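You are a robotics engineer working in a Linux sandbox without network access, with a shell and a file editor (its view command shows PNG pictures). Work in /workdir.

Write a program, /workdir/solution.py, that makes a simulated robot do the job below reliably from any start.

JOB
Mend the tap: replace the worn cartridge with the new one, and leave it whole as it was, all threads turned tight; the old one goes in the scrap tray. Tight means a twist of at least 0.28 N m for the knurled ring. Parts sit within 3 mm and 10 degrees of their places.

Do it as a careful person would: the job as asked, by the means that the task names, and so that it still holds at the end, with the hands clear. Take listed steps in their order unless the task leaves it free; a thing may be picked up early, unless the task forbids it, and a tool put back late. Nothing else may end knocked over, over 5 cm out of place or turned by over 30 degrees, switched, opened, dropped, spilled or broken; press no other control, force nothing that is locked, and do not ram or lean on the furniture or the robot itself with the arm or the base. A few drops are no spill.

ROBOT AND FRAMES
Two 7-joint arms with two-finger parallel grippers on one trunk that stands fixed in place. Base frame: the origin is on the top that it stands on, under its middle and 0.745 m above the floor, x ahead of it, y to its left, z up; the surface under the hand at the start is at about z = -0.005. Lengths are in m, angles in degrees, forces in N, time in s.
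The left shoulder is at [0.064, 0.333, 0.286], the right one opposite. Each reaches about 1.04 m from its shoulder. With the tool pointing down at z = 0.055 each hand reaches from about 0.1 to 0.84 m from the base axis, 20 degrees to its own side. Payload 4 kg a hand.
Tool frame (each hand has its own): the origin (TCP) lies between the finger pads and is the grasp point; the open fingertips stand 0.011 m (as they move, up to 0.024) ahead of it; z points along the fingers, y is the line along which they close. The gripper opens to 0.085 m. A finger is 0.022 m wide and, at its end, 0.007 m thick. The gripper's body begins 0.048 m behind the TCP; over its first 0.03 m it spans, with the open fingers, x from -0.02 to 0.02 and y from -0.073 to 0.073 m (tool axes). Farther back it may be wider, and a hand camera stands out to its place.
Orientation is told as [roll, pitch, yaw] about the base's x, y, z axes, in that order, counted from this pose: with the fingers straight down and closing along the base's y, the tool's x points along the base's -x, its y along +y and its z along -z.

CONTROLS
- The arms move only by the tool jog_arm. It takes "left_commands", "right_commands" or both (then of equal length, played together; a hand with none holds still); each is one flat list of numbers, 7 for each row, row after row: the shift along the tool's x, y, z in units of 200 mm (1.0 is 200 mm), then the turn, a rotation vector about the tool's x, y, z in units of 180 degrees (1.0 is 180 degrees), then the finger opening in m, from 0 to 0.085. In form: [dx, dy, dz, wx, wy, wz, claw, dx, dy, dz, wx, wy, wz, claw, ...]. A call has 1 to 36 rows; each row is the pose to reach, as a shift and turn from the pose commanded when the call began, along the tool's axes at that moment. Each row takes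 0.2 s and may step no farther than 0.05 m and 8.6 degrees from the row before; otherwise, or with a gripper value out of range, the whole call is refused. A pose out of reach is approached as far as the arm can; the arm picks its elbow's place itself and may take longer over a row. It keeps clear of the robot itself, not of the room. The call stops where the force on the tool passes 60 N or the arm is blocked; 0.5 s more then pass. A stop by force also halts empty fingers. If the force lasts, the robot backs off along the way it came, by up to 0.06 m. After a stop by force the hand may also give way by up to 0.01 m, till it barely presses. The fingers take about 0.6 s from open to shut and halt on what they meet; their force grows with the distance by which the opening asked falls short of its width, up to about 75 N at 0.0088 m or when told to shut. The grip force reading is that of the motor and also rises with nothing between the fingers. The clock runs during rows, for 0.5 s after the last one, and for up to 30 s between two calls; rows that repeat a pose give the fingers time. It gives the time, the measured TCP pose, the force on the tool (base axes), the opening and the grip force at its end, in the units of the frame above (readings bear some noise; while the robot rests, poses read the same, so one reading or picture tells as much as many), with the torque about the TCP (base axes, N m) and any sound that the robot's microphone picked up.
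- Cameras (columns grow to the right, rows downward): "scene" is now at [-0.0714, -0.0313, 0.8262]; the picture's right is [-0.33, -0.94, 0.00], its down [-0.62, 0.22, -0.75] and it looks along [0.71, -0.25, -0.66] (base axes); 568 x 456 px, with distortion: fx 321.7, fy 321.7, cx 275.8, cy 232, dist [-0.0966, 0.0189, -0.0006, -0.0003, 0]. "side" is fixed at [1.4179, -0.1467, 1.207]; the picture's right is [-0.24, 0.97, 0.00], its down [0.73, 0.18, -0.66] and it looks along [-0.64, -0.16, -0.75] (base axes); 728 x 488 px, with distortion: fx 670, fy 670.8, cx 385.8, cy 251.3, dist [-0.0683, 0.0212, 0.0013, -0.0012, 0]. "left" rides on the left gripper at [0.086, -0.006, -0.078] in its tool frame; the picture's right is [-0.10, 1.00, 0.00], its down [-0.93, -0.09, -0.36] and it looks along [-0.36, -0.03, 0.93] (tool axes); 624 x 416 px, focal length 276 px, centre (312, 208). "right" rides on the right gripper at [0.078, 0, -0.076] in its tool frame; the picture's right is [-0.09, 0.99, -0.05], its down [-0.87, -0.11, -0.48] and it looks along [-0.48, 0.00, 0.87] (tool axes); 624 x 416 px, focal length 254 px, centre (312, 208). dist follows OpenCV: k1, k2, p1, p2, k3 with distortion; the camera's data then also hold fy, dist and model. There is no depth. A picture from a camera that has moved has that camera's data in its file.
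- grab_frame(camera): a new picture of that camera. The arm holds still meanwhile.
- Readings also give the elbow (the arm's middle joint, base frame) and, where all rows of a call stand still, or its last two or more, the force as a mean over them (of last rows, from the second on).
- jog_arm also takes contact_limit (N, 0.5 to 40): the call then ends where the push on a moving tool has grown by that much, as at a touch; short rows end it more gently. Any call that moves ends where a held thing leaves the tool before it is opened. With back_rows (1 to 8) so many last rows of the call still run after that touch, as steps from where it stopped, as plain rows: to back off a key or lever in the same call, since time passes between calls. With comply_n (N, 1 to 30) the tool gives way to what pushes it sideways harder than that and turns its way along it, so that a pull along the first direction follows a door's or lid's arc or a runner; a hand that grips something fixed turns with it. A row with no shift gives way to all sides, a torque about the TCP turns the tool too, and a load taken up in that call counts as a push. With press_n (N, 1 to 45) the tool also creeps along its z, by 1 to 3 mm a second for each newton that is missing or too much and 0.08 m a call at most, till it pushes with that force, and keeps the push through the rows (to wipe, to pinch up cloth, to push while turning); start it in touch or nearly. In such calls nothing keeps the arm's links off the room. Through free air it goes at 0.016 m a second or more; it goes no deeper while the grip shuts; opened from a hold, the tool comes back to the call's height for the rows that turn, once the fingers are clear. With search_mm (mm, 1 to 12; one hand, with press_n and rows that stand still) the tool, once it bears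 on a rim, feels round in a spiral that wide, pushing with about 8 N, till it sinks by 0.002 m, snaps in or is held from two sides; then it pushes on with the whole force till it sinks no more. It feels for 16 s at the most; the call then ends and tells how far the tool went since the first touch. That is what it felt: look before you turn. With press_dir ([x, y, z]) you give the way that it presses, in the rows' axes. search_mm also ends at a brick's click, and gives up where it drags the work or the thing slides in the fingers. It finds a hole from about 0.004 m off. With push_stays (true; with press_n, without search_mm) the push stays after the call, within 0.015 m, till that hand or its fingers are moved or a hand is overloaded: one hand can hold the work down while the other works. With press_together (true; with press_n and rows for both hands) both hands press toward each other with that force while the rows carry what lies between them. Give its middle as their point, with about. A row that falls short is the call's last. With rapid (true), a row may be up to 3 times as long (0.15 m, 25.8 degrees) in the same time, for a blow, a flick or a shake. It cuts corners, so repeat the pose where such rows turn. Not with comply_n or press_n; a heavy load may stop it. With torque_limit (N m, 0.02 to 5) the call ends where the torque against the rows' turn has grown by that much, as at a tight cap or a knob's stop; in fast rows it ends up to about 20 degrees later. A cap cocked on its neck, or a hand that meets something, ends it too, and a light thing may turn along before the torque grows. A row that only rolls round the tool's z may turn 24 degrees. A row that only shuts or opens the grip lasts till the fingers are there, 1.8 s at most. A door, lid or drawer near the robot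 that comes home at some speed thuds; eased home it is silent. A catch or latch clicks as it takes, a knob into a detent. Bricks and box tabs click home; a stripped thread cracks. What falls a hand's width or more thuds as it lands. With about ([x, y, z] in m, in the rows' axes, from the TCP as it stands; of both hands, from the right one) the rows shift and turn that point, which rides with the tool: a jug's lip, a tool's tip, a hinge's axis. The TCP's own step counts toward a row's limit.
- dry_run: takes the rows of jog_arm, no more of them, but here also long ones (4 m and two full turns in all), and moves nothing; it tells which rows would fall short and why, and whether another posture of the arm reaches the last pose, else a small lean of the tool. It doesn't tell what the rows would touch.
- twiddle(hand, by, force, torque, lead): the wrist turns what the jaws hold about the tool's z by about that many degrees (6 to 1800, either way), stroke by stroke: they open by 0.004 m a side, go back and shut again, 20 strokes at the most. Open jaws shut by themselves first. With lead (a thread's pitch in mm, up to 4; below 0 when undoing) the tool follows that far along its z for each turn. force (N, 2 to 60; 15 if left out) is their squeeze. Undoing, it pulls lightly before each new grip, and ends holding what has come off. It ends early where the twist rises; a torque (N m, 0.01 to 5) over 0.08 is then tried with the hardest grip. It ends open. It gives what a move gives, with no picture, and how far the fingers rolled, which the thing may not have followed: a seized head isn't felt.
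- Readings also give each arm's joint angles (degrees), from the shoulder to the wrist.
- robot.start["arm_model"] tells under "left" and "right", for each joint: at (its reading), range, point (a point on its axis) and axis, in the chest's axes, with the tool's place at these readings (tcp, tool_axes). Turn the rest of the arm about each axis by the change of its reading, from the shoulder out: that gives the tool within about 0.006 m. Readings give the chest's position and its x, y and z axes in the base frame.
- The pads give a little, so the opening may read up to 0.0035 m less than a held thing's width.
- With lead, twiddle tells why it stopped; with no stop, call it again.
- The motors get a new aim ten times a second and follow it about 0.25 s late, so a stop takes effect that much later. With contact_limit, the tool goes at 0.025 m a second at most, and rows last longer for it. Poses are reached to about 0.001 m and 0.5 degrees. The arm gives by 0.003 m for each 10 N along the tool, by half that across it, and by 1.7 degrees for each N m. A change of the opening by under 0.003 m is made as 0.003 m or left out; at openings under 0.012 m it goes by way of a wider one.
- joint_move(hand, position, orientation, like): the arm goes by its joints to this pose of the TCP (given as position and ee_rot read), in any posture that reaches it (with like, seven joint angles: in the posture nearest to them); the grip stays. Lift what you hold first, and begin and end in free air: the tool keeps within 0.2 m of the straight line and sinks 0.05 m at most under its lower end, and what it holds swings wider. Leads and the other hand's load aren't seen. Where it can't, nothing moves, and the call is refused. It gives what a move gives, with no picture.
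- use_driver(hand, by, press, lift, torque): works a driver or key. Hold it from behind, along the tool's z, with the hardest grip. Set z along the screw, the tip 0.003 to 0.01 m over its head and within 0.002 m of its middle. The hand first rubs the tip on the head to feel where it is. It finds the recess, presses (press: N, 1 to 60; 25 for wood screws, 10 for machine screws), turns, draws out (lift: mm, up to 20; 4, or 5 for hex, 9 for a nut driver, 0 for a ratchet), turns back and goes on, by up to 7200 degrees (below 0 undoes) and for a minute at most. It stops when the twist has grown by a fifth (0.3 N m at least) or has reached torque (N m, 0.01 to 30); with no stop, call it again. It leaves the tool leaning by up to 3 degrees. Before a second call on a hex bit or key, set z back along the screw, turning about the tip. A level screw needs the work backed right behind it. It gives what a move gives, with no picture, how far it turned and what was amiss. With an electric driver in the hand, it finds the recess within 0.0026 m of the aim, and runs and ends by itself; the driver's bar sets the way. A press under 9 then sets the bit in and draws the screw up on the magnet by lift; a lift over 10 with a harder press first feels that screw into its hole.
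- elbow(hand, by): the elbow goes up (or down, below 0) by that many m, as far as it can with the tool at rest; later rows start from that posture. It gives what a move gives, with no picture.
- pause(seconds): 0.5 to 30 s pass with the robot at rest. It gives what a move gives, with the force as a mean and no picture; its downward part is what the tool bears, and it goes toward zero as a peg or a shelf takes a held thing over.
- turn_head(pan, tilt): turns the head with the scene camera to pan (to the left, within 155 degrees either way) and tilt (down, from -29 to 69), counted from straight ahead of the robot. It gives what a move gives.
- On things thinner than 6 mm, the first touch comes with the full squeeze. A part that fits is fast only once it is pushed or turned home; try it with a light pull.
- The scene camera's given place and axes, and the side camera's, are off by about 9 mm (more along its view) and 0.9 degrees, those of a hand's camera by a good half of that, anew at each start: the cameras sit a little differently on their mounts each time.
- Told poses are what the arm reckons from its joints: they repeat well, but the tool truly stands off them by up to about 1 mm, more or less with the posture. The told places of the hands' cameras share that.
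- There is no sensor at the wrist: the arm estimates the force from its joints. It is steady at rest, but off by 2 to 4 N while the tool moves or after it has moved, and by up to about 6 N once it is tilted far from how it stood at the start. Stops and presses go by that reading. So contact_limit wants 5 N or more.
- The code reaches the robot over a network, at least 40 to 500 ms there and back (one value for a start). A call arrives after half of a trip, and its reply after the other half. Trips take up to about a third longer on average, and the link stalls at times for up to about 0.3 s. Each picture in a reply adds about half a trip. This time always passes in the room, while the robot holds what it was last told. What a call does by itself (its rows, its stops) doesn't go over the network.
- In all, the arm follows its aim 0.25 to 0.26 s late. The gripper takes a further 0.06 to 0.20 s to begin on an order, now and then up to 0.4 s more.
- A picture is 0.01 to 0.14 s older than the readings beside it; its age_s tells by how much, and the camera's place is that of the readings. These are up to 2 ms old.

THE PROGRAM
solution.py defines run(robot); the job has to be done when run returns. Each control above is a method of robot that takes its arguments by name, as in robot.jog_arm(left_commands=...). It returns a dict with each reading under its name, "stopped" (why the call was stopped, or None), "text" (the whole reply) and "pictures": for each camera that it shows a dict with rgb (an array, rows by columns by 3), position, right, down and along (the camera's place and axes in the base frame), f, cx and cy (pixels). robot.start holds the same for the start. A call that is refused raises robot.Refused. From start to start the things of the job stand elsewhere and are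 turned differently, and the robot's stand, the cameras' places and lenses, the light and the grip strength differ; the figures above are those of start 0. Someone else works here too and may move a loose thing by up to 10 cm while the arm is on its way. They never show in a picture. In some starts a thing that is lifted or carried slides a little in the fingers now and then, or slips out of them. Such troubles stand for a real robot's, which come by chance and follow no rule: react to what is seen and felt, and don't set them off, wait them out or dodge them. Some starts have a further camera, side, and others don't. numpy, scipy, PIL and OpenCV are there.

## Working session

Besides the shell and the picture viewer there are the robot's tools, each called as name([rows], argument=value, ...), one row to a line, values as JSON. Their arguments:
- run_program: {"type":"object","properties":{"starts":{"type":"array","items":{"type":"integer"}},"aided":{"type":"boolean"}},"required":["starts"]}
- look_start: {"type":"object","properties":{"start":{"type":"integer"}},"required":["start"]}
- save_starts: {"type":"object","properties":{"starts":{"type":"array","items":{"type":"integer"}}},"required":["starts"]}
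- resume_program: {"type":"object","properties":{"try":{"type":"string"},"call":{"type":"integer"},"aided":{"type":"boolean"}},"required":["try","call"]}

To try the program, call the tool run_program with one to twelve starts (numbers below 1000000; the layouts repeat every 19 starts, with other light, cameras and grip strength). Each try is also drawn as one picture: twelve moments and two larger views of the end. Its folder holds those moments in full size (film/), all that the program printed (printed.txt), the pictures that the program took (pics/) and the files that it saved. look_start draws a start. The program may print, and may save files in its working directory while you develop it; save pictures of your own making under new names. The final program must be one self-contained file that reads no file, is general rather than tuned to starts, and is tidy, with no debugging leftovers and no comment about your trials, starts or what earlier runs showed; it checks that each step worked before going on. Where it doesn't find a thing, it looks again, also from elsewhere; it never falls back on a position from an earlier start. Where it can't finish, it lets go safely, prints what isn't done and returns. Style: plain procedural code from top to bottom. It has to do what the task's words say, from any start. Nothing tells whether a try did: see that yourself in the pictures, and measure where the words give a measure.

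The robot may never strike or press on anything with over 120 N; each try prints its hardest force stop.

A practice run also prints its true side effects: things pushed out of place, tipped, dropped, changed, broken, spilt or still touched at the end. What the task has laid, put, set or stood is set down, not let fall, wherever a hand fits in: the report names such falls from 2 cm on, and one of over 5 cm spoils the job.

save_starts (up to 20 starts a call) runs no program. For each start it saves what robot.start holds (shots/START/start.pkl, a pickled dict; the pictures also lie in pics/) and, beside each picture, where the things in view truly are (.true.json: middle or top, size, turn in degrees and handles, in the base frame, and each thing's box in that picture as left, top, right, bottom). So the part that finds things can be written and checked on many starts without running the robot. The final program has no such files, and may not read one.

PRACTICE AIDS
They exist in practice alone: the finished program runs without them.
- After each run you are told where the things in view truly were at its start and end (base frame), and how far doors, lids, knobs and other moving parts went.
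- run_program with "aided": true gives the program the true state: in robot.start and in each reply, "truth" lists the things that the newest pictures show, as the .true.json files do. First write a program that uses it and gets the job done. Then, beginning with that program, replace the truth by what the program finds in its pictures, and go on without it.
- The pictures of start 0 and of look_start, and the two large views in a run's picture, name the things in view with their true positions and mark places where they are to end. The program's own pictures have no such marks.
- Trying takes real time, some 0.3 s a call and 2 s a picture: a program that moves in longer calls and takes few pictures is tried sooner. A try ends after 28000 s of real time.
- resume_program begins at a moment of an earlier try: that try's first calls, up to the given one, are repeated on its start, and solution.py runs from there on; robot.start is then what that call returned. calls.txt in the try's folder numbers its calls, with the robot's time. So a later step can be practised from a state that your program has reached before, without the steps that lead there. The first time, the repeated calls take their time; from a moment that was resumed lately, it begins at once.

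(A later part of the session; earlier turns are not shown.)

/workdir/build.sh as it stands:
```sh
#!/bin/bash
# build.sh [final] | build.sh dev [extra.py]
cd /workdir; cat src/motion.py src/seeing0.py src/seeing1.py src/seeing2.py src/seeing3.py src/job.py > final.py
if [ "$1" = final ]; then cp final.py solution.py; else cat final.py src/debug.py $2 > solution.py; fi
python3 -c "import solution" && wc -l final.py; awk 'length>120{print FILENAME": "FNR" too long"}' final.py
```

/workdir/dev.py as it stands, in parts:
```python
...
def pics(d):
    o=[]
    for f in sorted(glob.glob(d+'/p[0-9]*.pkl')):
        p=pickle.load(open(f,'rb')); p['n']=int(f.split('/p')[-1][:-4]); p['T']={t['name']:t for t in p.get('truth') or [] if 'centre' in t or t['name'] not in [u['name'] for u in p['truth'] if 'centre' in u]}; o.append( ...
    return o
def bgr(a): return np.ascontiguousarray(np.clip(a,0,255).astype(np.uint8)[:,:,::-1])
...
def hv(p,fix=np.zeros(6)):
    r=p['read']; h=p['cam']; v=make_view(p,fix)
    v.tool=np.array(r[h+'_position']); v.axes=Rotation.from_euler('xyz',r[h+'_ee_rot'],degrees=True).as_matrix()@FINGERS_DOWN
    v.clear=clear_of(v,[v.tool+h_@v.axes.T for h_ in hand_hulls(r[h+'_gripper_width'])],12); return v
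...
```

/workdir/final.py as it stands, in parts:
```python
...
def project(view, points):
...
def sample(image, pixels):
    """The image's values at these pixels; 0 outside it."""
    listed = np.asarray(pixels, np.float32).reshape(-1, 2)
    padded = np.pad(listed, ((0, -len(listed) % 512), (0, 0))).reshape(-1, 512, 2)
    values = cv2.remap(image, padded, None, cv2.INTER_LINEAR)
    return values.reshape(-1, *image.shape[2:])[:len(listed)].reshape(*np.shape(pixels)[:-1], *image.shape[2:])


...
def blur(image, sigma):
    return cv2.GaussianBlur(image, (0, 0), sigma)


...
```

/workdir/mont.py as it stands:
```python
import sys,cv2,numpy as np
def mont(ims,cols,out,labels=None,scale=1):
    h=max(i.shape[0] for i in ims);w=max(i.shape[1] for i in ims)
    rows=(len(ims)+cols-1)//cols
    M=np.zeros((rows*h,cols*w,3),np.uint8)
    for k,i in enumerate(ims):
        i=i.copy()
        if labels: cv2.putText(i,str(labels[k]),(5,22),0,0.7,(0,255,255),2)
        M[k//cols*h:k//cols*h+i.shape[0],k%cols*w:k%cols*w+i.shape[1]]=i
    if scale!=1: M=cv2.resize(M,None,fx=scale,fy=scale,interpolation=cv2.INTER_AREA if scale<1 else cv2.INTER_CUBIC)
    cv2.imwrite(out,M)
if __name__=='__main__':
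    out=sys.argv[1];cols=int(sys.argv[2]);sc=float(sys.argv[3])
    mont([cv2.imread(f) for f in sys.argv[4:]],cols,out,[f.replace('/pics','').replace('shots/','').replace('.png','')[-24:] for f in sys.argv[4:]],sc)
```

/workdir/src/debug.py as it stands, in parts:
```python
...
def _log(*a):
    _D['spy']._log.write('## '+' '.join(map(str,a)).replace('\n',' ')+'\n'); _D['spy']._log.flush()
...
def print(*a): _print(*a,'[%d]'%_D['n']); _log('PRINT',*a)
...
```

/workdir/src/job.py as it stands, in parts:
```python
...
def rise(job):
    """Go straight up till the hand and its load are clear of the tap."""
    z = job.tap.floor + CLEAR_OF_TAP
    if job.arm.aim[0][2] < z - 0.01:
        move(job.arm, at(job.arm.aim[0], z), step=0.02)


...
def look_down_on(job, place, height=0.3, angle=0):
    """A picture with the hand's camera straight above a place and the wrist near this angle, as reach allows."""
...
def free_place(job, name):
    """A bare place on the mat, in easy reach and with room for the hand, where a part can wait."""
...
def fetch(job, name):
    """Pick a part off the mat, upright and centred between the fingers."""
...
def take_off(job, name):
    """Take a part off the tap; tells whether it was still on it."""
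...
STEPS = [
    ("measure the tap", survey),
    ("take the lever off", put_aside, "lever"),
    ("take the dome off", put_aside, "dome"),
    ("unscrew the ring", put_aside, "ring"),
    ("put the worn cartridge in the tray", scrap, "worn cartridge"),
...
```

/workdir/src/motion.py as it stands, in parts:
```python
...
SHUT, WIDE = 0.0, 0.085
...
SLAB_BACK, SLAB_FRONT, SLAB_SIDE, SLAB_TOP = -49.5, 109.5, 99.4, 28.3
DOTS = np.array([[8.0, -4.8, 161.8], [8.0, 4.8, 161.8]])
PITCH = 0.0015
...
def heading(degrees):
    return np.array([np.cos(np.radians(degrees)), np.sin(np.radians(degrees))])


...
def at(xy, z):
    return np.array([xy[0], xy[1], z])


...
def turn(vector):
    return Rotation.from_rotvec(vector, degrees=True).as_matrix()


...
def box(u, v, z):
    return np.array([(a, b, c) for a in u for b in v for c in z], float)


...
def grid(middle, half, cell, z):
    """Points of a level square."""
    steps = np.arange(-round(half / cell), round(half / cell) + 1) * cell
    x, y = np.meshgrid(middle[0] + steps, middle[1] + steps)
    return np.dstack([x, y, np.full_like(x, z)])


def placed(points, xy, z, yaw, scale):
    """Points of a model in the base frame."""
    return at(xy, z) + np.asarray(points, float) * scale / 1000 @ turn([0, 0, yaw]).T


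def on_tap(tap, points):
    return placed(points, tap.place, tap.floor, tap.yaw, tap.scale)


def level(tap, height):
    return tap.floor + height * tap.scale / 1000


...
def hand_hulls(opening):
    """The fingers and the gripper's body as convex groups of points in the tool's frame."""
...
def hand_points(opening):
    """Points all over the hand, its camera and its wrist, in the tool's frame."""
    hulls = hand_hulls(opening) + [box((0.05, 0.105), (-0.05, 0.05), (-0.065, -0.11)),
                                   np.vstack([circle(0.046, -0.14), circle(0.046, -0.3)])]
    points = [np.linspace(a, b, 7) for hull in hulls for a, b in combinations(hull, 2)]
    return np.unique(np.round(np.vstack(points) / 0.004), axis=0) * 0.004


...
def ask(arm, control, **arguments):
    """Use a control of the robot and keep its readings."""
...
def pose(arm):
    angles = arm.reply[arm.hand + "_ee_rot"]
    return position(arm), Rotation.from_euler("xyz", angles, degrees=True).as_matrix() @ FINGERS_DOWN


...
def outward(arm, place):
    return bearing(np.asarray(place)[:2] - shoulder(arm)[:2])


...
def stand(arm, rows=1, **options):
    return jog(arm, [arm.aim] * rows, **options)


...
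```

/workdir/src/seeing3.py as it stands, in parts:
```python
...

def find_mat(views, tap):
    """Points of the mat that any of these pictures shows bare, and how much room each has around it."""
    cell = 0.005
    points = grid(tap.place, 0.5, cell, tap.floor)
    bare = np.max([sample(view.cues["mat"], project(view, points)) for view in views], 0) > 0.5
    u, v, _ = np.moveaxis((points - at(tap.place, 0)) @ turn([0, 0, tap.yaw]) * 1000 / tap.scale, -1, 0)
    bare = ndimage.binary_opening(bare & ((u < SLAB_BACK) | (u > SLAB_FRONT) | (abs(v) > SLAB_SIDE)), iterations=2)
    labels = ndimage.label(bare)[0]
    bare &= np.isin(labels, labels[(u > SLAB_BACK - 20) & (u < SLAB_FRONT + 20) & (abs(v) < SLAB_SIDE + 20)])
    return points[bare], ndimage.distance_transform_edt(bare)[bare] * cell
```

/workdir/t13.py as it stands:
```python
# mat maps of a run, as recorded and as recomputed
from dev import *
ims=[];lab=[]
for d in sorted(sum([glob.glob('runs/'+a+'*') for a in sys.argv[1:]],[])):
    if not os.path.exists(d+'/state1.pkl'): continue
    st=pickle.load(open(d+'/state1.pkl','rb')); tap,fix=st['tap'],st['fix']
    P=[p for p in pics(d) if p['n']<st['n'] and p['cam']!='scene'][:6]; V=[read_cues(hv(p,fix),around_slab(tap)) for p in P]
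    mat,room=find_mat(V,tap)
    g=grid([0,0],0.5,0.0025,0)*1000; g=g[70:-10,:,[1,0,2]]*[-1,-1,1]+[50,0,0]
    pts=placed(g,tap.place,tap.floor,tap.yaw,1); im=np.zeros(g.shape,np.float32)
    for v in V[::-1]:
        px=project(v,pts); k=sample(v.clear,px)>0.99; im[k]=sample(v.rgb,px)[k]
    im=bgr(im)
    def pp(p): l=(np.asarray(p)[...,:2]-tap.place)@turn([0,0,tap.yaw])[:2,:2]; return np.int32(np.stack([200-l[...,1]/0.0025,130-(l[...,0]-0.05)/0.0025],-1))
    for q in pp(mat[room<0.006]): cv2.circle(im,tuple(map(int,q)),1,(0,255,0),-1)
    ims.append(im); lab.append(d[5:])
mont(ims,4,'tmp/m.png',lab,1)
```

View /workdir/tmp/m.png

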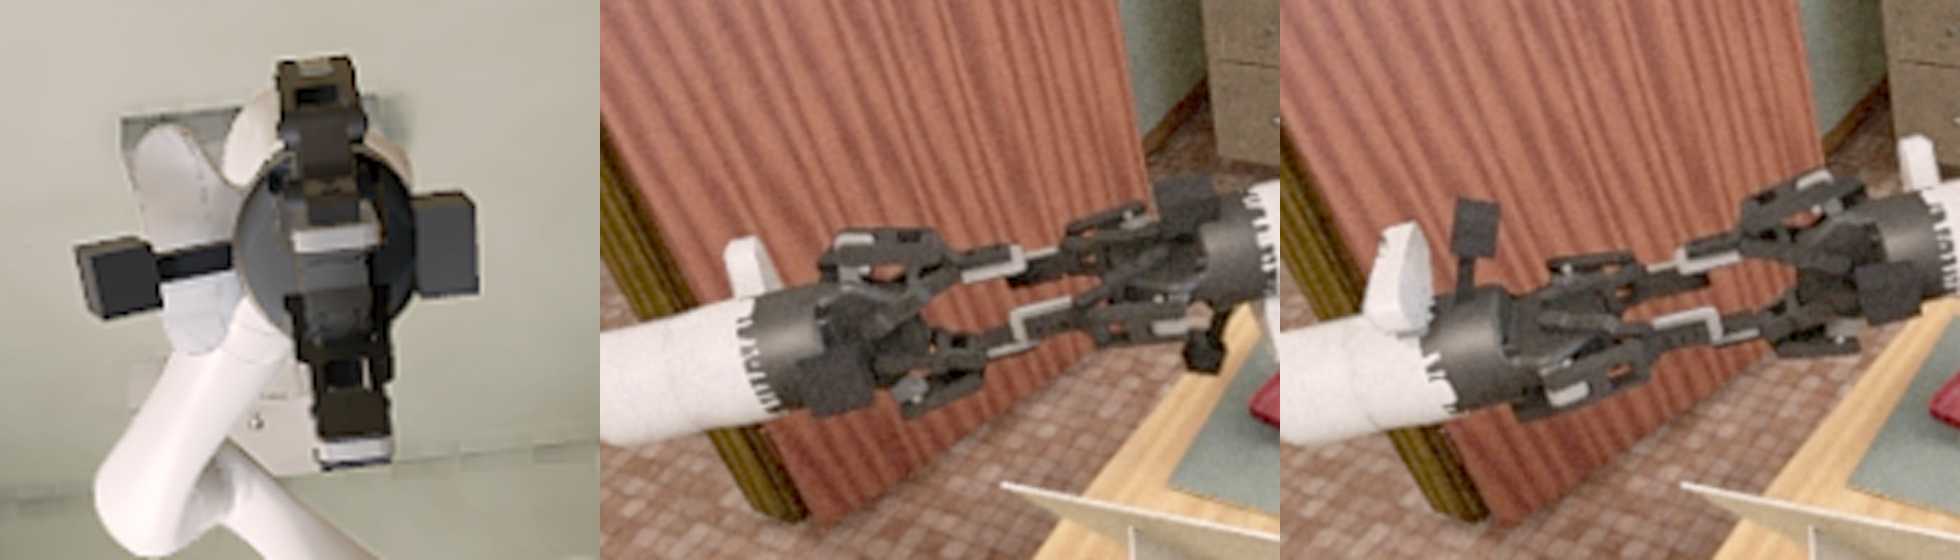

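```bash
cd /workdir && python3 - <<'E'
s=open('src/motion.py').read()
s=s.replace("""    hulls = hand_hulls(opening) + [box((0.05, 0.105), (-0.05, 0.05), (-0.065, -0.11)),
""","""    hulls = hand_hulls(opening) + [box((0.05, 0.11), (-0.027, 0.027), (-0.065, -0.12)),
                                   box((-0.06, -0.03), (-0.022, 0.022), (-0.082, -0.135)),
                                   box((0.04, 0.08), (-0.048, 0.048), (-0.15, -0.185)),
""")
open('src/motion.py','w').write(s)
s=open('src/seeing3.py').read()
i=s.index('def find_mat')
s=s[:i]+'''def find_mat(views, tap):
    """Points of the oblong mat that any of these pictures shows bare, and how much room each has around it."""
    cell = 0.005
    square = grid([0, 0], 0.45, cell, 0) * 1000
    middle, size = on_tap(tap, [50, 0, 0]), (round(MAT[0] / cell), round(MAT[1] / cell))
    fits = []
    for yaw in tap.yaw + np.arange(-20, 21, 2):
        points = placed(square, middle, tap.floor, yaw, 1.0)
        votes = np.array([sample(np.dstack([view.cues["mat"], view.clear]), project(view, points)) for view in views])
        cover = cv2.blur((2 * votes[..., 0] - votes[..., 1]).sum(0) / np.maximum(votes[..., 1].sum(0), 1), size)
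        cover[abs(square).max(-1) > 70] = -1
        inside = abs(square - square.reshape(-1, 3)[cover.argmax()])[..., :2] < np.multiply(MAT, 500)
        fits.append((cover.max(), points, inside.all(-1) & (votes[..., 0].max(0) > 0.5)))
    _, points, bare = max(fits, key=lambda fit: fit[0])
    bare = ndimage.binary_opening(bare & ~over_slab(tap, points), iterations=2)
    return points[bare], ndimage.distance_transform_edt(bare)[bare] * cell
'''
open('src/seeing3.py','w').write(s)
s=open('src/motion.py').read()
s=s.replace("DOTS = np","MAT = (0.32, 0.65)\nDOTS = np")
s=s.replace('''def level(tap, height):''','''def over_slab(tap, points):
    u, v, _ = np.moveaxis((points - at(tap.place, 0)) @ turn([0, 0, tap.yaw]) * 1000 / tap.scale, -1, 0)
    return (u > SLAB_BACK) & (u < SLAB_FRONT) & (abs(v) < SLAB_SIDE)


def level(tap, height):''')
open('src/motion.py','w').write(s)
E
time python3 t13.py 025
cat > e4.py <<'E'

def _true(job,name):
    r=job.arm.robot.grab_frame(camera='scene')
    key={'lever':'tap lever','dome':'chrome dome'}.get(name,name)
    for t in (r.get('truth') or [])+_D.get('seen',[]):
        if key in t['name'] and 'centre' in t: return t
def _drop(job,name):
    import random
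    arm=job.arm; rng=random.Random(int(job.tap.scale*1e6)+len(name)+ord(name[0]))
    if name=='new cartridge': fetch(job,name)
    elif not take_off(job,name): return
    to=free_place(job,name) if name!='new cartridge' else job.tap.place
    rise(job); s=rng.choice([rng.uniform(0.05,0.3),rng.uniform(0.1,1)]); p,f=arm.aim; w=rng.uniform(-60,60)
    n=max(2,int(s*8)); rows=[]
    for i in range(1,n+3):
        k=s*i/(n+2); rows+=[*(f.T@at(to-p[:2],0)*k/0.2),0,0,w*k/180,0 if i<n else arm.held+0.006]
    arm.opening=arm.held+0.006; arm.held=None; job.loose.pop(name,None)
    ask(arm,'jog_arm',**{arm.hand+'_commands':[float(x) for x in rows]}); arm.aim=pose(arm); arm.opening=WIDE
    _log('DROP',name); _D['seen']=[]
    for v in (-170,0,170):
        look_down_on(job,on_tap(job.tap,[120,v,0]),0.36); stand(arm); _D['seen']=(arm.reply.get('truth') or [])+_D['seen']
    key={'lever':'tap lever','dome':'chrome dome'}.get(name,name)
    t=next((t for t in _D['seen'] if key in t['name'] and 'centre' in t),None)
    if t is None: print(name,'gone'); return
    c=np.array(t['centre']); l=(c-at(job.tap.place,job.tap.floor))@turn([0,0,job.tap.yaw])*1000
    print(name,l.round(),t['tilt']); _log('FINE',name)
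    o=outward(arm,c)
    for d in (0.13*heading(o+90),0.1*heading(o),0.13*heading(o-90),np.zeros(2)): look_down_on(job,c[:2]+d)
STEPS[1:]=[('drop '+n,_drop,n) for n in('lever','dome','ring','worn cartridge','new cartridge')]
E
./build.sh dev e4.py
```

```text
1385 final.py
final.py: 499 too long
final.py: 561 too long
real	0m5.237s
user	0m5.365s
sys	0m0.173s
```

View /workdir/tmp/m.png

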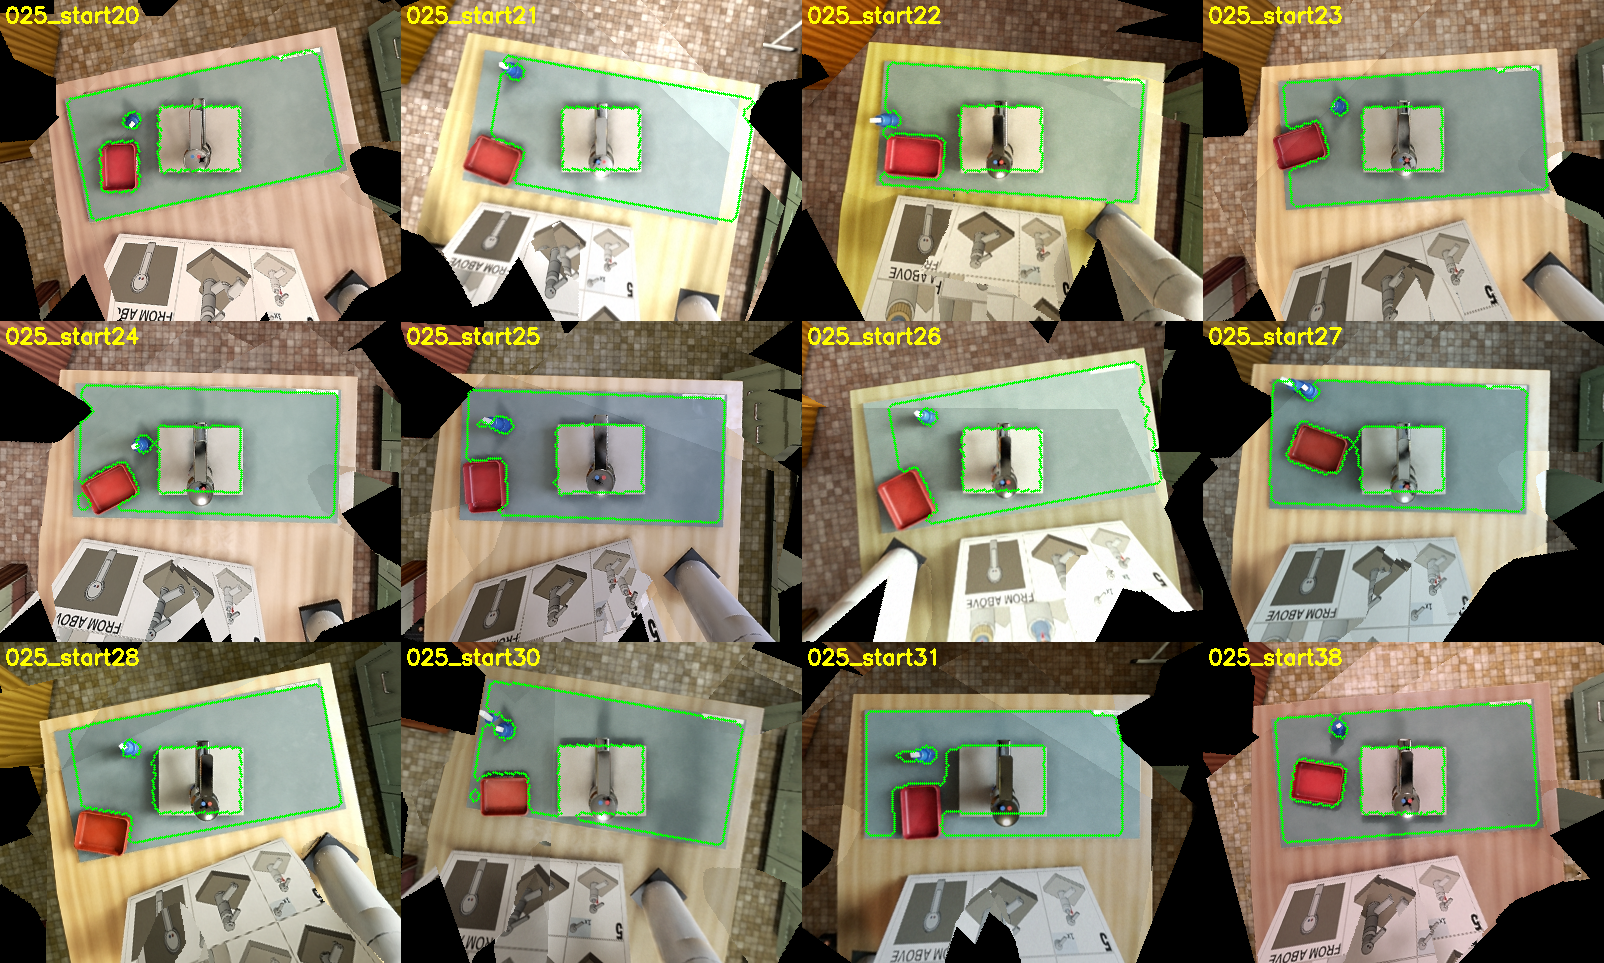

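run_program(starts=[40,41,43,45,48,50,51,52,53,54,55,56], aided=true)

```text
start 40: the program ran to its end; ended at 462 s after 248 calls; force stops 0; side effects: mixer nut on the floor; mixer cartridge worn was dropped, not set down; mixer nut was dropped, not set down; mixer lever was dropped, not set down; mixer cartridge was dropped, not set down; picture: runs/028_start40/film.png
truly, at the start (base frame, m): new cartridge middle [0.576, 0.22, 0.039], turned 103.0 degrees; chrome dome middle [0.423, -0.022, 0.123], turned 100.0 degrees; tap lever middle [0.453, -0.017, 0.148], turned 100.0 degrees; scrap tray top [0.356, 0.231, 0.009], turned 79.0 degrees; mixer tap middle [0.456, -0.016, 0.059], turned 100.0 degrees; tap repair board middle [0.455, -0.016, 0.002], turned 90.0 degrees; tap leaflet middle [0.154, 0.057, 0.121], turned 91.0 degrees; scrap tray middle [0.356, 0.231, 0.016], turned 79.0 degrees
truly, at the end (base frame, m): new cartridge middle [0.486, 0.145, 0.021], turned -124.0 degrees; chrome dome middle [0.32, -0.123, 0.015], turned 80.0 degrees; tap lever middle [0.275, -0.365, 0.009], turned -169.0 degrees; worn cartridge middle [0.394, -0.037, 0.113], turned 98.0 degrees; scrap tray top [0.357, 0.231, 0.009], turned 79.0 degrees; scrap tray middle [0.357, 0.231, 0.016], turned 79.0 degrees; mixer tap middle [0.425, -0.032, 0.059], turned 99.0 degrees; tap repair board middle [0.455, -0.016, 0.002], turned 90.0 degrees; tap leaflet middle [0.154, 0.057, 0.121], turned 91.0 degrees
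lever [-209. -309.    4.] 178 [52]
Trying to drop lever: the arm fell short of a pose. [57]
dome [-46. -70.  38.] 0 [89]
ring [ 35. -34.  48.] 90 [178]
worn cartridge [-29. -11. 108.] 1 [208]
new cartridge [ 93. 153.  16.] 90 [240]
The tap is mended, and the worn cartridge is in the tray. [248]

start 41: the program ran to its end; ended at 512 s after 303 calls; force stops 0; side effects: none; picture: runs/028_start41/film.png
truly, at the start (base frame, m): new cartridge middle [0.658, -0.179, 0.038], turned 135.0 degrees; chrome dome middle [0.405, -0.3, 0.125], turned 41.0 degrees; tap lever middle [0.425, -0.324, 0.151], turned 41.0 degrees; scrap tray top [0.556, -0.153, 0.007], turned 35.0 degrees; tap leaflet middle [0.303, -0.08, 0.128], turned 34.0 degrees; scrap tray middle [0.556, -0.153, 0.014], turned 35.0 degrees; mixer tap middle [0.427, -0.326, 0.059], turned 41.0 degrees; tap repair board middle [0.415, -0.35, 0.0], turned 37.0 degrees
truly, at the end (base frame, m): new cartridge middle [0.782, -0.185, 0.013], turned -171.0 degrees; knurled ring middle [0.477, -0.311, 0.041], turned 123.0 degrees; chrome dome middle [0.432, -0.397, 0.042], turned 72.0 degrees; tap lever middle [0.169, -0.585, 0.011], turned 76.0 degrees; worn cartridge middle [0.407, -0.301, 0.148], turned 40.0 degrees; scrap tray top [0.553, -0.15, 0.007], turned 38.0 degrees; scrap tray middle [0.553, -0.15, 0.014], turned 38.0 degrees; mixer tap middle [0.427, -0.327, 0.059], turned 41.0 degrees; tap repair board middle [0.415, -0.35, 0.0], turned 37.0 degrees; tap leaflet middle [0.303, -0.08, 0.128], turned 34.0 degrees
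lever [  61. -363.    8.] 0 [54]
dome [ 91. -41.  39.] 180 [117]
ring [55. 49. 38.] 180 [199]
worn cartridge [  1.   3. 145.] 2 [261]
new cartridge [159. 362.  10.] 90 [295]
The tap is mended, and the worn cartridge is in the tray. [303]

start 43: the program ran to its end; ended at 541 s after 294 calls; force stops 0; side effects: none; picture: runs/028_start43/film.png
truly, at the start (base frame, m): new cartridge middle [0.603, 0.009, 0.032], turned 114.0 degrees; chrome dome middle [0.506, -0.113, 0.121], turned 78.0 degrees; tap lever middle [0.537, -0.12, 0.147], turned 78.0 degrees; scrap tray top [0.515, 0.108, 0.0], turned -75.0 degrees; tap leaflet middle [0.232, 0.046, 0.127], turned 68.0 degrees; scrap tray middle [0.515, 0.108, 0.007], turned -75.0 degrees
truly, at the end (base frame, m): new cartridge middle [0.597, 0.005, 0.032], turned 111.0 degrees; knurled ring middle [0.501, -0.236, 0.005], turned -168.0 degrees; chrome dome middle [0.463, -0.145, 0.037], turned -91.0 degrees; tap lever middle [0.526, -0.186, 0.041], turned 74.0 degrees; worn cartridge middle [0.523, -0.105, 0.129], turned 96.0 degrees; scrap tray top [0.515, 0.108, 0.0], turned -75.0 degrees; mixer tap middle [0.54, -0.121, 0.054], turned 78.0 degrees; tap repair board middle [0.547, -0.139, -0.007], turned 76.0 degrees; scrap tray middle [0.515, 0.108, 0.007], turned -75.0 degrees; tap leaflet middle [0.232, 0.046, 0.127], turned 68.0 degrees
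lever [ 37. -80.  45.] 0 [79]
dome [-32. -44.  41.] 180 [107]
ring [  20. -121.    9.] 0 [198]
worn cartridge [ 15.  12. 133.] 62 [253]
new cartridge [ 65. 135.  36.] 0 [286]
The tap is mended, and the worn cartridge is in the tray. [294]

start 45: the program ran to its end; ended at 513 s after 305 calls; force stops 0; side effects: mixer cartridge worn was dropped, not set down; mixer nut was dropped, not set down; mixer cartridge was dropped, not set down; picture: runs/028_start45/film.png
truly, at the start (base frame, m): new cartridge middle [0.417, 0.47, 0.041], turned 71.0 degrees; chrome dome middle [0.405, 0.245, 0.125], turned 123.0 degrees; tap lever middle [0.43, 0.262, 0.15], turned 123.0 degrees; scrap tray top [0.223, 0.402, 0.01], turned -120.0 degrees; tap leaflet middle [0.264, 0.022, 0.128], turned 130.0 degrees; mixer tap middle [0.432, 0.263, 0.061], turned 123.0 degrees; scrap tray middle [0.223, 0.402, 0.017], turned -120.0 degrees
truly, at the end (base frame, m): new cartridge middle [0.414, 0.451, 0.041], turned 69.0 degrees; knurled ring middle [0.498, 0.173, 0.026], turned -172.0 degrees; chrome dome middle [0.51, 0.105, 0.016], turned -46.0 degrees; tap lever middle [0.545, 0.156, 0.018], turned 15.0 degrees; worn cartridge middle [0.303, 0.392, 0.041], turned 168.0 degrees; scrap tray top [0.219, 0.404, 0.01], turned -119.0 degrees; scrap tray middle [0.219, 0.404, 0.017], turned -119.0 degrees; mixer tap middle [0.432, 0.265, 0.061], turned 124.0 degrees; tap repair board middle [0.464, 0.262, 0.003], turned 132.0 degrees
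lever [  67. -152.   12.] 177 [86]
dome [   9. -175.   10.] 180 [145]
ring [  36. -113.   20.] 90 [219]
worn cartridge [ -3. 178.  35.] 0 [248]
Trying to drop worn cartridge: a place is out of reach. [254]
new cartridge [122. 165.  35.] 0 [297]
The tap is mended, and the worn cartridge is in the tray. [305]

start 48: the program ran to its end; ended at 600 s after 318 calls; force stops 0; side effects: mixer cartridge worn was dropped, not set down; picture: runs/028_start48/film.png
truly, at the start (base frame, m): new cartridge middle [0.713, 0.048, 0.035], turned -65.0 degrees; chrome dome middle [0.497, -0.096, 0.121], turned 70.0 degrees; tap lever middle [0.526, -0.106, 0.147], turned 70.0 degrees; scrap tray top [0.597, 0.095, 0.004], turned -83.0 degrees; mixer tap middle [0.529, -0.107, 0.056], turned 70.0 degrees; tap leaflet middle [0.231, -0.022, 0.117], turned 79.0 degrees; scrap tray middle [0.597, 0.095, 0.011], turned -83.0 degrees; tap repair board middle [0.553, -0.134, -0.003], turned 76.0 degrees
truly, at the end (base frame, m): new cartridge middle [0.431, -0.228, 0.035], turned -65.0 degrees; knurled ring middle [0.469, -0.175, 0.038], turned 111.0 degrees; chrome dome middle [0.475, -0.239, 0.01], turned 117.0 degrees; tap lever middle [0.541, -0.139, 0.072], turned 22.0 degrees; worn cartridge middle [0.332, -0.11, 0.011], turned 148.0 degrees; scrap tray top [0.598, 0.094, 0.004], turned -83.0 degrees; tap leaflet middle [0.231, -0.022, 0.117], turned 79.0 degrees; mixer tap middle [0.529, -0.108, 0.056], turned 70.0 degrees; tap repair board middle [0.553, -0.134, -0.003], turned 76.0 degrees; scrap tray middle [0.598, 0.094, 0.011], turned -83.0 degrees
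lever [ 57. -27.  73.] 88 [81]
dome [  28. -142.   10.] 0 [136]
ring [  0. -84.  38.] 180 [225]
worn cartridge [-151.  -70.   11.] 90 [259]
new cartridge [ -17. -147.   35.] 0 [310]
The tap is mended, and the worn cartridge is in the tray. [318]

start 50: the program ran to its end; ended at 263 s after 153 calls; force stops 0; side effects: none; picture: runs/028_start50/film.png
truly, at the start (base frame, m): new cartridge middle [0.62, 0.225, 0.043], turned 19.0 degrees; chrome dome middle [0.542, 0.034, 0.134], turned 94.0 degrees; tap lever middle [0.575, 0.037, 0.162], turned 94.0 degrees; scrap tray top [0.484, 0.226, 0.01], turned -172.0 degrees; tap leaflet middle [0.246, 0.026, 0.136], turned 97.0 degrees; scrap tray middle [0.484, 0.226, 0.017], turned -172.0 degrees; mixer tap middle [0.577, 0.037, 0.065], turned 94.0 degrees
truly, at the end (base frame, m): new cartridge middle [0.627, 0.234, 0.043], turned 3.0 degrees; knurled ring middle [0.542, 0.035, 0.128], turned -155.0 degrees; chrome dome middle [0.542, 0.034, 0.136], turned 86.0 degrees; tap lever middle [0.607, 0.306, 0.024], turned 83.0 degrees; worn cartridge middle [0.544, 0.035, 0.124], turned 94.0 degrees; scrap tray top [0.484, 0.226, 0.01], turned -172.0 degrees; mixer tap middle [0.578, 0.037, 0.065], turned 94.0 degrees; tap repair board middle [0.587, 0.038, 0.003], turned 94.0 degrees; scrap tray middle [0.484, 0.226, 0.017], turned -172.0 degrees; tap leaflet middle [0.246, 0.026, 0.136], turned 97.0 degrees
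lever [ 87. 266.  18.] 90 [52]
dome [  1.   1. 130.] 0 [107]
Trying to drop ring: the fingers missed the ring. [122]
Trying to drop ring: the fingers missed the ring. [131]
Trying to drop ring: the fingers missed the ring. [141]
Trying to drop ring: the fingers missed the ring. [150]
Not done: drop ring; drop worn cartridge; drop new cartridge. [153]

start 51: the program ran to its end; ended at 357 s after 218 calls; force stops 0; side effects: none; picture: runs/028_start51/film.png
truly, at the start (base frame, m): new cartridge middle [0.574, -0.083, 0.039], turned -48.0 degrees; chrome dome middle [0.45, -0.254, 0.122], turned 57.0 degrees; tap lever middle [0.475, -0.27, 0.147], turned 57.0 degrees; scrap tray top [0.71, -0.075, 0.01], turned -13.0 degrees; scrap tray middle [0.71, -0.075, 0.017], turned -13.0 degrees; mixer tap middle [0.477, -0.271, 0.059], turned 57.0 degrees; tap leaflet middle [0.252, -0.028, 0.124], turned 66.0 degrees; tap repair board middle [0.497, -0.278, 0.003], turned 53.0 degrees
truly, at the end (base frame, m): new cartridge middle [0.574, -0.083, 0.039], turned -48.0 degrees; knurled ring middle [0.45, -0.254, 0.12], turned 94.0 degrees; chrome dome middle [0.376, -0.351, 0.015], turned 154.0 degrees; tap lever middle [0.467, -0.404, 0.017], turned -85.0 degrees; worn cartridge middle [0.451, -0.255, 0.112], turned 57.0 degrees; scrap tray top [0.71, -0.075, 0.01], turned -13.0 degrees; mixer tap middle [0.477, -0.272, 0.059], turned 57.0 degrees; tap repair board middle [0.498, -0.278, 0.003], turned 53.0 degrees; tap leaflet middle [0.252, -0.028, 0.124], turned 66.0 degrees; scrap tray middle [0.71, -0.075, 0.017], turned -13.0 degrees
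lever [  96. -116.   12.] 177 [59]
dome [  -9. -122.   10.] 180 [88]
ring [  0.  -0. 115.] 0 [174]
Trying to drop worn cartridge: the fingers came down on something. [188]
Trying to drop worn cartridge: the fingers came down on something. [197]
Trying to drop worn cartridge: the fingers came down on something. [206]
Trying to drop worn cartridge: the fingers came down on something. [215]
Not done: drop worn cartridge; drop new cartridge. [218]

start 52: the program ran to its end; ended at 491 s after 260 calls; force stops 0; side effects: mixer nut on the floor; mixer cartridge worn was dropped, not set down; picture: runs/028_start52/film.png
truly, at the start (base frame, m): new cartridge middle [0.609, 0.098, 0.035], turned 101.0 degrees; chrome dome middle [0.496, -0.106, 0.118], turned 70.0 degrees; tap lever middle [0.524, -0.116, 0.143], turned 70.0 degrees; scrap tray top [0.506, 0.113, 0.006], turned -41.0 degrees; tap leaflet middle [0.224, -0.014, 0.129], turned 74.0 degrees; mixer tap middle [0.527, -0.117, 0.055], turned 70.0 degrees; tap repair board middle [0.53, -0.143, -0.001], turned 77.0 degrees; scrap tray middle [0.506, 0.113, 0.012], turned -41.0 degrees
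truly, at the end (base frame, m): new cartridge middle [0.73, 0.058, 0.017], turned 137.0 degrees; knurled ring middle [0.162, -1.245, -0.736], turned 21.0 degrees; chrome dome middle [0.42, -0.329, 0.011], turned -65.0 degrees; tap lever middle [0.447, -0.397, 0.013], turned -153.0 degrees; worn cartridge middle [0.294, -0.243, 0.011], turned -16.0 degrees; scrap tray top [0.507, 0.113, 0.006], turned -41.0 degrees; mixer tap middle [0.526, -0.118, 0.055], turned 71.0 degrees; scrap tray middle [0.507, 0.113, 0.012], turned -41.0 degrees; tap repair board middle [0.531, -0.144, -0.001], turned 77.0 degrees
lever [  55. -290.   11.] 177 [79]
dome [   5. -235.    9.] 180 [109]
ring [   75. -1184.  -738.] 0 [182]
worn cartridge [-145. -195.    9.] 90 [213]
Trying to drop worn cartridge: a place is out of reach. [213]
new cartridge [167. 234.  15.] 90 [252]
The tap is mended, and the worn cartridge is in the tray. [260]

start 53: the program ran to its end; ended at 447 s after 265 calls; force stops 0; side effects: mixer cartridge worn on the floor; mixer cartridge worn was dropped, not set down; picture: runs/028_start53/film.png
truly, at the start (base frame, m): new cartridge middle [0.676, -0.037, 0.038], turned -154.0 degrees; chrome dome middle [0.457, -0.248, 0.122], turned 63.0 degrees; tap lever middle [0.484, -0.261, 0.147], turned 63.0 degrees; scrap tray top [0.583, -0.004, 0.009], turned 168.0 degrees; tap leaflet middle [0.286, 0.033, 0.124], turned 51.0 degrees; scrap tray middle [0.583, -0.004, 0.015], turned 168.0 degrees; mixer tap middle [0.486, -0.263, 0.058], turned 63.0 degrees; tap repair board middle [0.492, -0.255, 0.001], turned 51.0 degrees
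truly, at the end (base frame, m): new cartridge middle [0.598, -0.098, 0.02], turned -37.0 degrees; knurled ring middle [0.421, -0.377, 0.013], turned -137.0 degrees; chrome dome middle [0.471, -0.294, 0.042], turned -114.0 degrees; tap lever middle [0.454, -0.323, 0.044], turned -113.0 degrees; scrap tray top [0.583, -0.005, 0.009], turned 168.0 degrees; mixer tap middle [0.484, -0.264, 0.058], turned 64.0 degrees; scrap tray middle [0.583, -0.005, 0.015], turned 168.0 degrees; tap repair board middle [0.493, -0.256, 0.001], turned 51.0 degrees; tap leaflet middle [0.286, 0.033, 0.124], turned 51.0 degrees
lever [ 33. -64.  40.] 177 [54]
dome [ 50. -34.  52.] 90 [85]
ring [  26. -130.    9.] 0 [172]
worn cartridge gone [229]
new cartridge [ 62. 199.  16.] 90 [257]
The tap is mended, and the worn cartridge is in the tray. [265]

start 54: the program ran to its end; ended at 542 s after 285 calls; force stops 0; side effects: mixer cartridge worn on the floor; mixer cartridge worn was dropped, not set down; picture: runs/028_start54/film.png
truly, at the start (base frame, m): new cartridge middle [0.343, 0.23, 0.038], turned 81.0 degrees; chrome dome middle [0.437, 0.253, 0.129], turned 117.0 degrees; tap lever middle [0.466, 0.268, 0.157], turned 117.0 degrees; scrap tray top [0.336, 0.45, 0.005], turned 19.0 degrees; tap leaflet middle [0.212, 0.058, 0.131], turned 115.0 degrees; mixer tap middle [0.469, 0.269, 0.06], turned 117.0 degrees; tap repair board middle [0.477, 0.255, -0.002], turned 126.0 degrees; scrap tray middle [0.336, 0.45, 0.012], turned 19.0 degrees
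truly, at the end (base frame, m): new cartridge middle [0.261, 0.242, 0.014], turned -142.0 degrees; knurled ring middle [0.474, 0.106, 0.01], turned -143.0 degrees; chrome dome middle [0.543, 0.176, 0.026], turned -149.0 degrees; tap lever middle [0.559, 0.157, 0.016], turned 132.0 degrees; scrap tray top [0.336, 0.451, 0.005], turned 19.0 degrees; mixer tap middle [0.469, 0.27, 0.06], turned 117.0 degrees; tap repair board middle [0.478, 0.256, -0.002], turned 126.0 degrees; scrap tray middle [0.336, 0.451, 0.012], turned 19.0 degrees; tap leaflet middle [0.212, 0.058, 0.131], turned 115.0 degrees
lever [  65. -140.   15.] 0 [83]
dome [  69. -110.   38.] 61 [113]
ring [ -34. -148.    9.] 0 [194]
worn cartridge gone [253]
new cartridge [-162.   70.   13.] 90 [277]
The tap is mended, and the worn cartridge is in the tray. [285]

start 55: the program ran to its end; ended at 670 s after 366 calls; force stops 0; side effects: mixer cartridge worn was dropped, not set down; picture: runs/028_start55/film.png
truly, at the start (base frame, m): new cartridge middle [0.706, 0.061, 0.038], turned -125.0 degrees; chrome dome middle [0.55, -0.093, 0.126], turned 68.0 degrees; tap lever middle [0.579, -0.104, 0.153], turned 68.0 degrees; scrap tray top [0.614, 0.124, 0.007], turned 87.0 degrees; tap leaflet middle [0.255, -0.064, 0.124], turned 67.0 degrees; mixer tap middle [0.581, -0.105, 0.059], turned 68.0 degrees; tap repair board middle [0.581, -0.129, 0.0], turned 78.0 degrees
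truly, at the end (base frame, m): new cartridge middle [0.398, -0.289, 0.021], turned 53.0 degrees; knurled ring middle [0.521, -0.169, 0.041], turned -102.0 degrees; chrome dome middle [0.417, -0.192, 0.013], turned 25.0 degrees; tap lever middle [0.535, -0.271, 0.015], turned -109.0 degrees; worn cartridge middle [0.318, -0.14, 0.013], turned -23.0 degrees; scrap tray top [0.614, 0.123, 0.007], turned 87.0 degrees; scrap tray middle [0.614, 0.123, 0.014], turned 87.0 degrees; mixer tap middle [0.582, -0.106, 0.059], turned 68.0 degrees; tap repair board middle [0.581, -0.129, 0.0], turned 78.0 degrees
lever [  52. -172.   13.] 177 [80]
dome [   2. -143.   23.] 36 [107]
ring [  2. -84.  39.] 0 [194]
worn cartridge [-180. -130.   12.] 90 [222]
Trying to drop new cartridge: the new cartridge is not to be found. [277]
Trying to drop new cartridge: the new cartridge is not to be found. [306]
Trying to drop new cartridge: the new cartridge is not to be found. [335]
Trying to drop new cartridge: the new cartridge is not to be found. [365]
Not done: drop new cartridge. [366]

start 56: the program ran to its end; ended at 500 s after 296 calls; force stops 0; side effects: mixer cartridge worn was dropped, not set down; picture: runs/028_start56/film.png
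truly, at the start (base frame, m): new cartridge middle [0.375, 0.466, 0.038], turned -108.0 degrees; chrome dome middle [0.412, 0.294, 0.121], turned 148.0 degrees; tap lever middle [0.428, 0.319, 0.147], turned 148.0 degrees; scrap tray top [0.246, 0.51, 0.008], turned 30.0 degrees; tap leaflet middle [0.312, 0.065, 0.139], turned 139.0 degrees; mixer tap middle [0.429, 0.321, 0.058], turned 148.0 degrees; scrap tray middle [0.246, 0.51, 0.016], turned 30.0 degrees; tap repair board middle [0.454, 0.332, 0.001], turned 137.0 degrees
truly, at the end (base frame, m): new cartridge middle [0.397, 0.559, 0.019], turned -146.0 degrees; knurled ring middle [0.538, 0.208, 0.022], turned 91.0 degrees; chrome dome middle [0.568, 0.201, 0.013], turned -47.0 degrees; tap lever middle [0.562, 0.128, 0.015], turned -180.0 degrees; worn cartridge middle [0.582, 0.27, 0.02], turned 93.0 degrees; scrap tray top [0.247, 0.511, 0.008], turned 30.0 degrees; scrap tray middle [0.247, 0.511, 0.016], turned 30.0 degrees; mixer tap middle [0.43, 0.322, 0.058], turned 148.0 degrees; tap repair board middle [0.454, 0.332, 0.001], turned 137.0 degrees
lever [ -63. -213.   12.] 177 [84]
dome [  -1. -173.   10.] 180 [113]
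ring [ -11. -152.   20.] 64 [193]
worn cartridge [  68. -158.   17.] 90 [253]
new cartridge [218. 151.  16.] 90 [288]
The tap is mended, and the worn cartridge is in the tray. [296]
```

```bash
cd /workdir && cat > t14.py <<'E'
# collect drop cases
from dev import *
KEY={'lever':'tap lever','dome':'chrome dome','ring':'knurled ring'}
C=[]
for d in sorted(glob.glob('runs/028*')):
    P={p['n']:p for p in pics(d)}; cur=None; seen={}
    for l in open(d+'/log.txt'):
        if l.startswith('## DROP'): cur=dict(run=d,name=l[8:].strip(),coarse=[],fine=[]); k='coarse'; C.append(cur)
        elif l.startswith('## FINE'): k='fine'
        elif l.startswith(('## STAGE','## PRINT Try')): cur=None
        elif ' pic ' in l:
            p=P[int(l.split()[0])]; seen.update(p['T'])
            if cur: cur[k].append(p); cur['T']=dict(seen)
for c in C:
    c['t']=c['T'][KEY.get(c['name'],c['name'])]
C=[c for c in C if c['fine'] and c['t']['centre'][2]>-0.1]
pickle.dump(C,open('tmp/drops.pkl','wb')); print(len(C))
ims=[];lab=[]
for i,c in sorted(enumerate(C),key=lambda a:a[1]['name']):
    if 'cart' in c['name']: continue
    p=c['fine'][-1]; v=hv(p,p['state']['fix']); q=project(v,c['t']['centre']); r=50 if c['name']=='lever' else 36
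    ims.append(cv2.resize(cv2.getRectSubPix(bgr(v.rgb),(2*r,2*r),tuple(map(float,np.clip(q,0,[623,415])))),(240,240),interpolation=cv2.INTER_CUBIC)); lab.append('%d t%d'%(i,c['t']['tilt']))
mont(ims,7,'tmp/m.png',lab,1)
for n in('tap lever','chrome dome','knurled ring','worn cartridge'): print(n,np.mean([np.array(c['T'][n]['size'])/c['fine'][0]['state']['tap'].scale for c in C if n in c['T']],0)*1000)
E
python3 t14.py
```

```text
50
tap lever [ 41.49 106.21  28.65]
chrome dome [48.05 48.05 20.39]
knurled ring [40.32 40.32 17.59]
worn cartridge [34.63 37.33 72.04]
```

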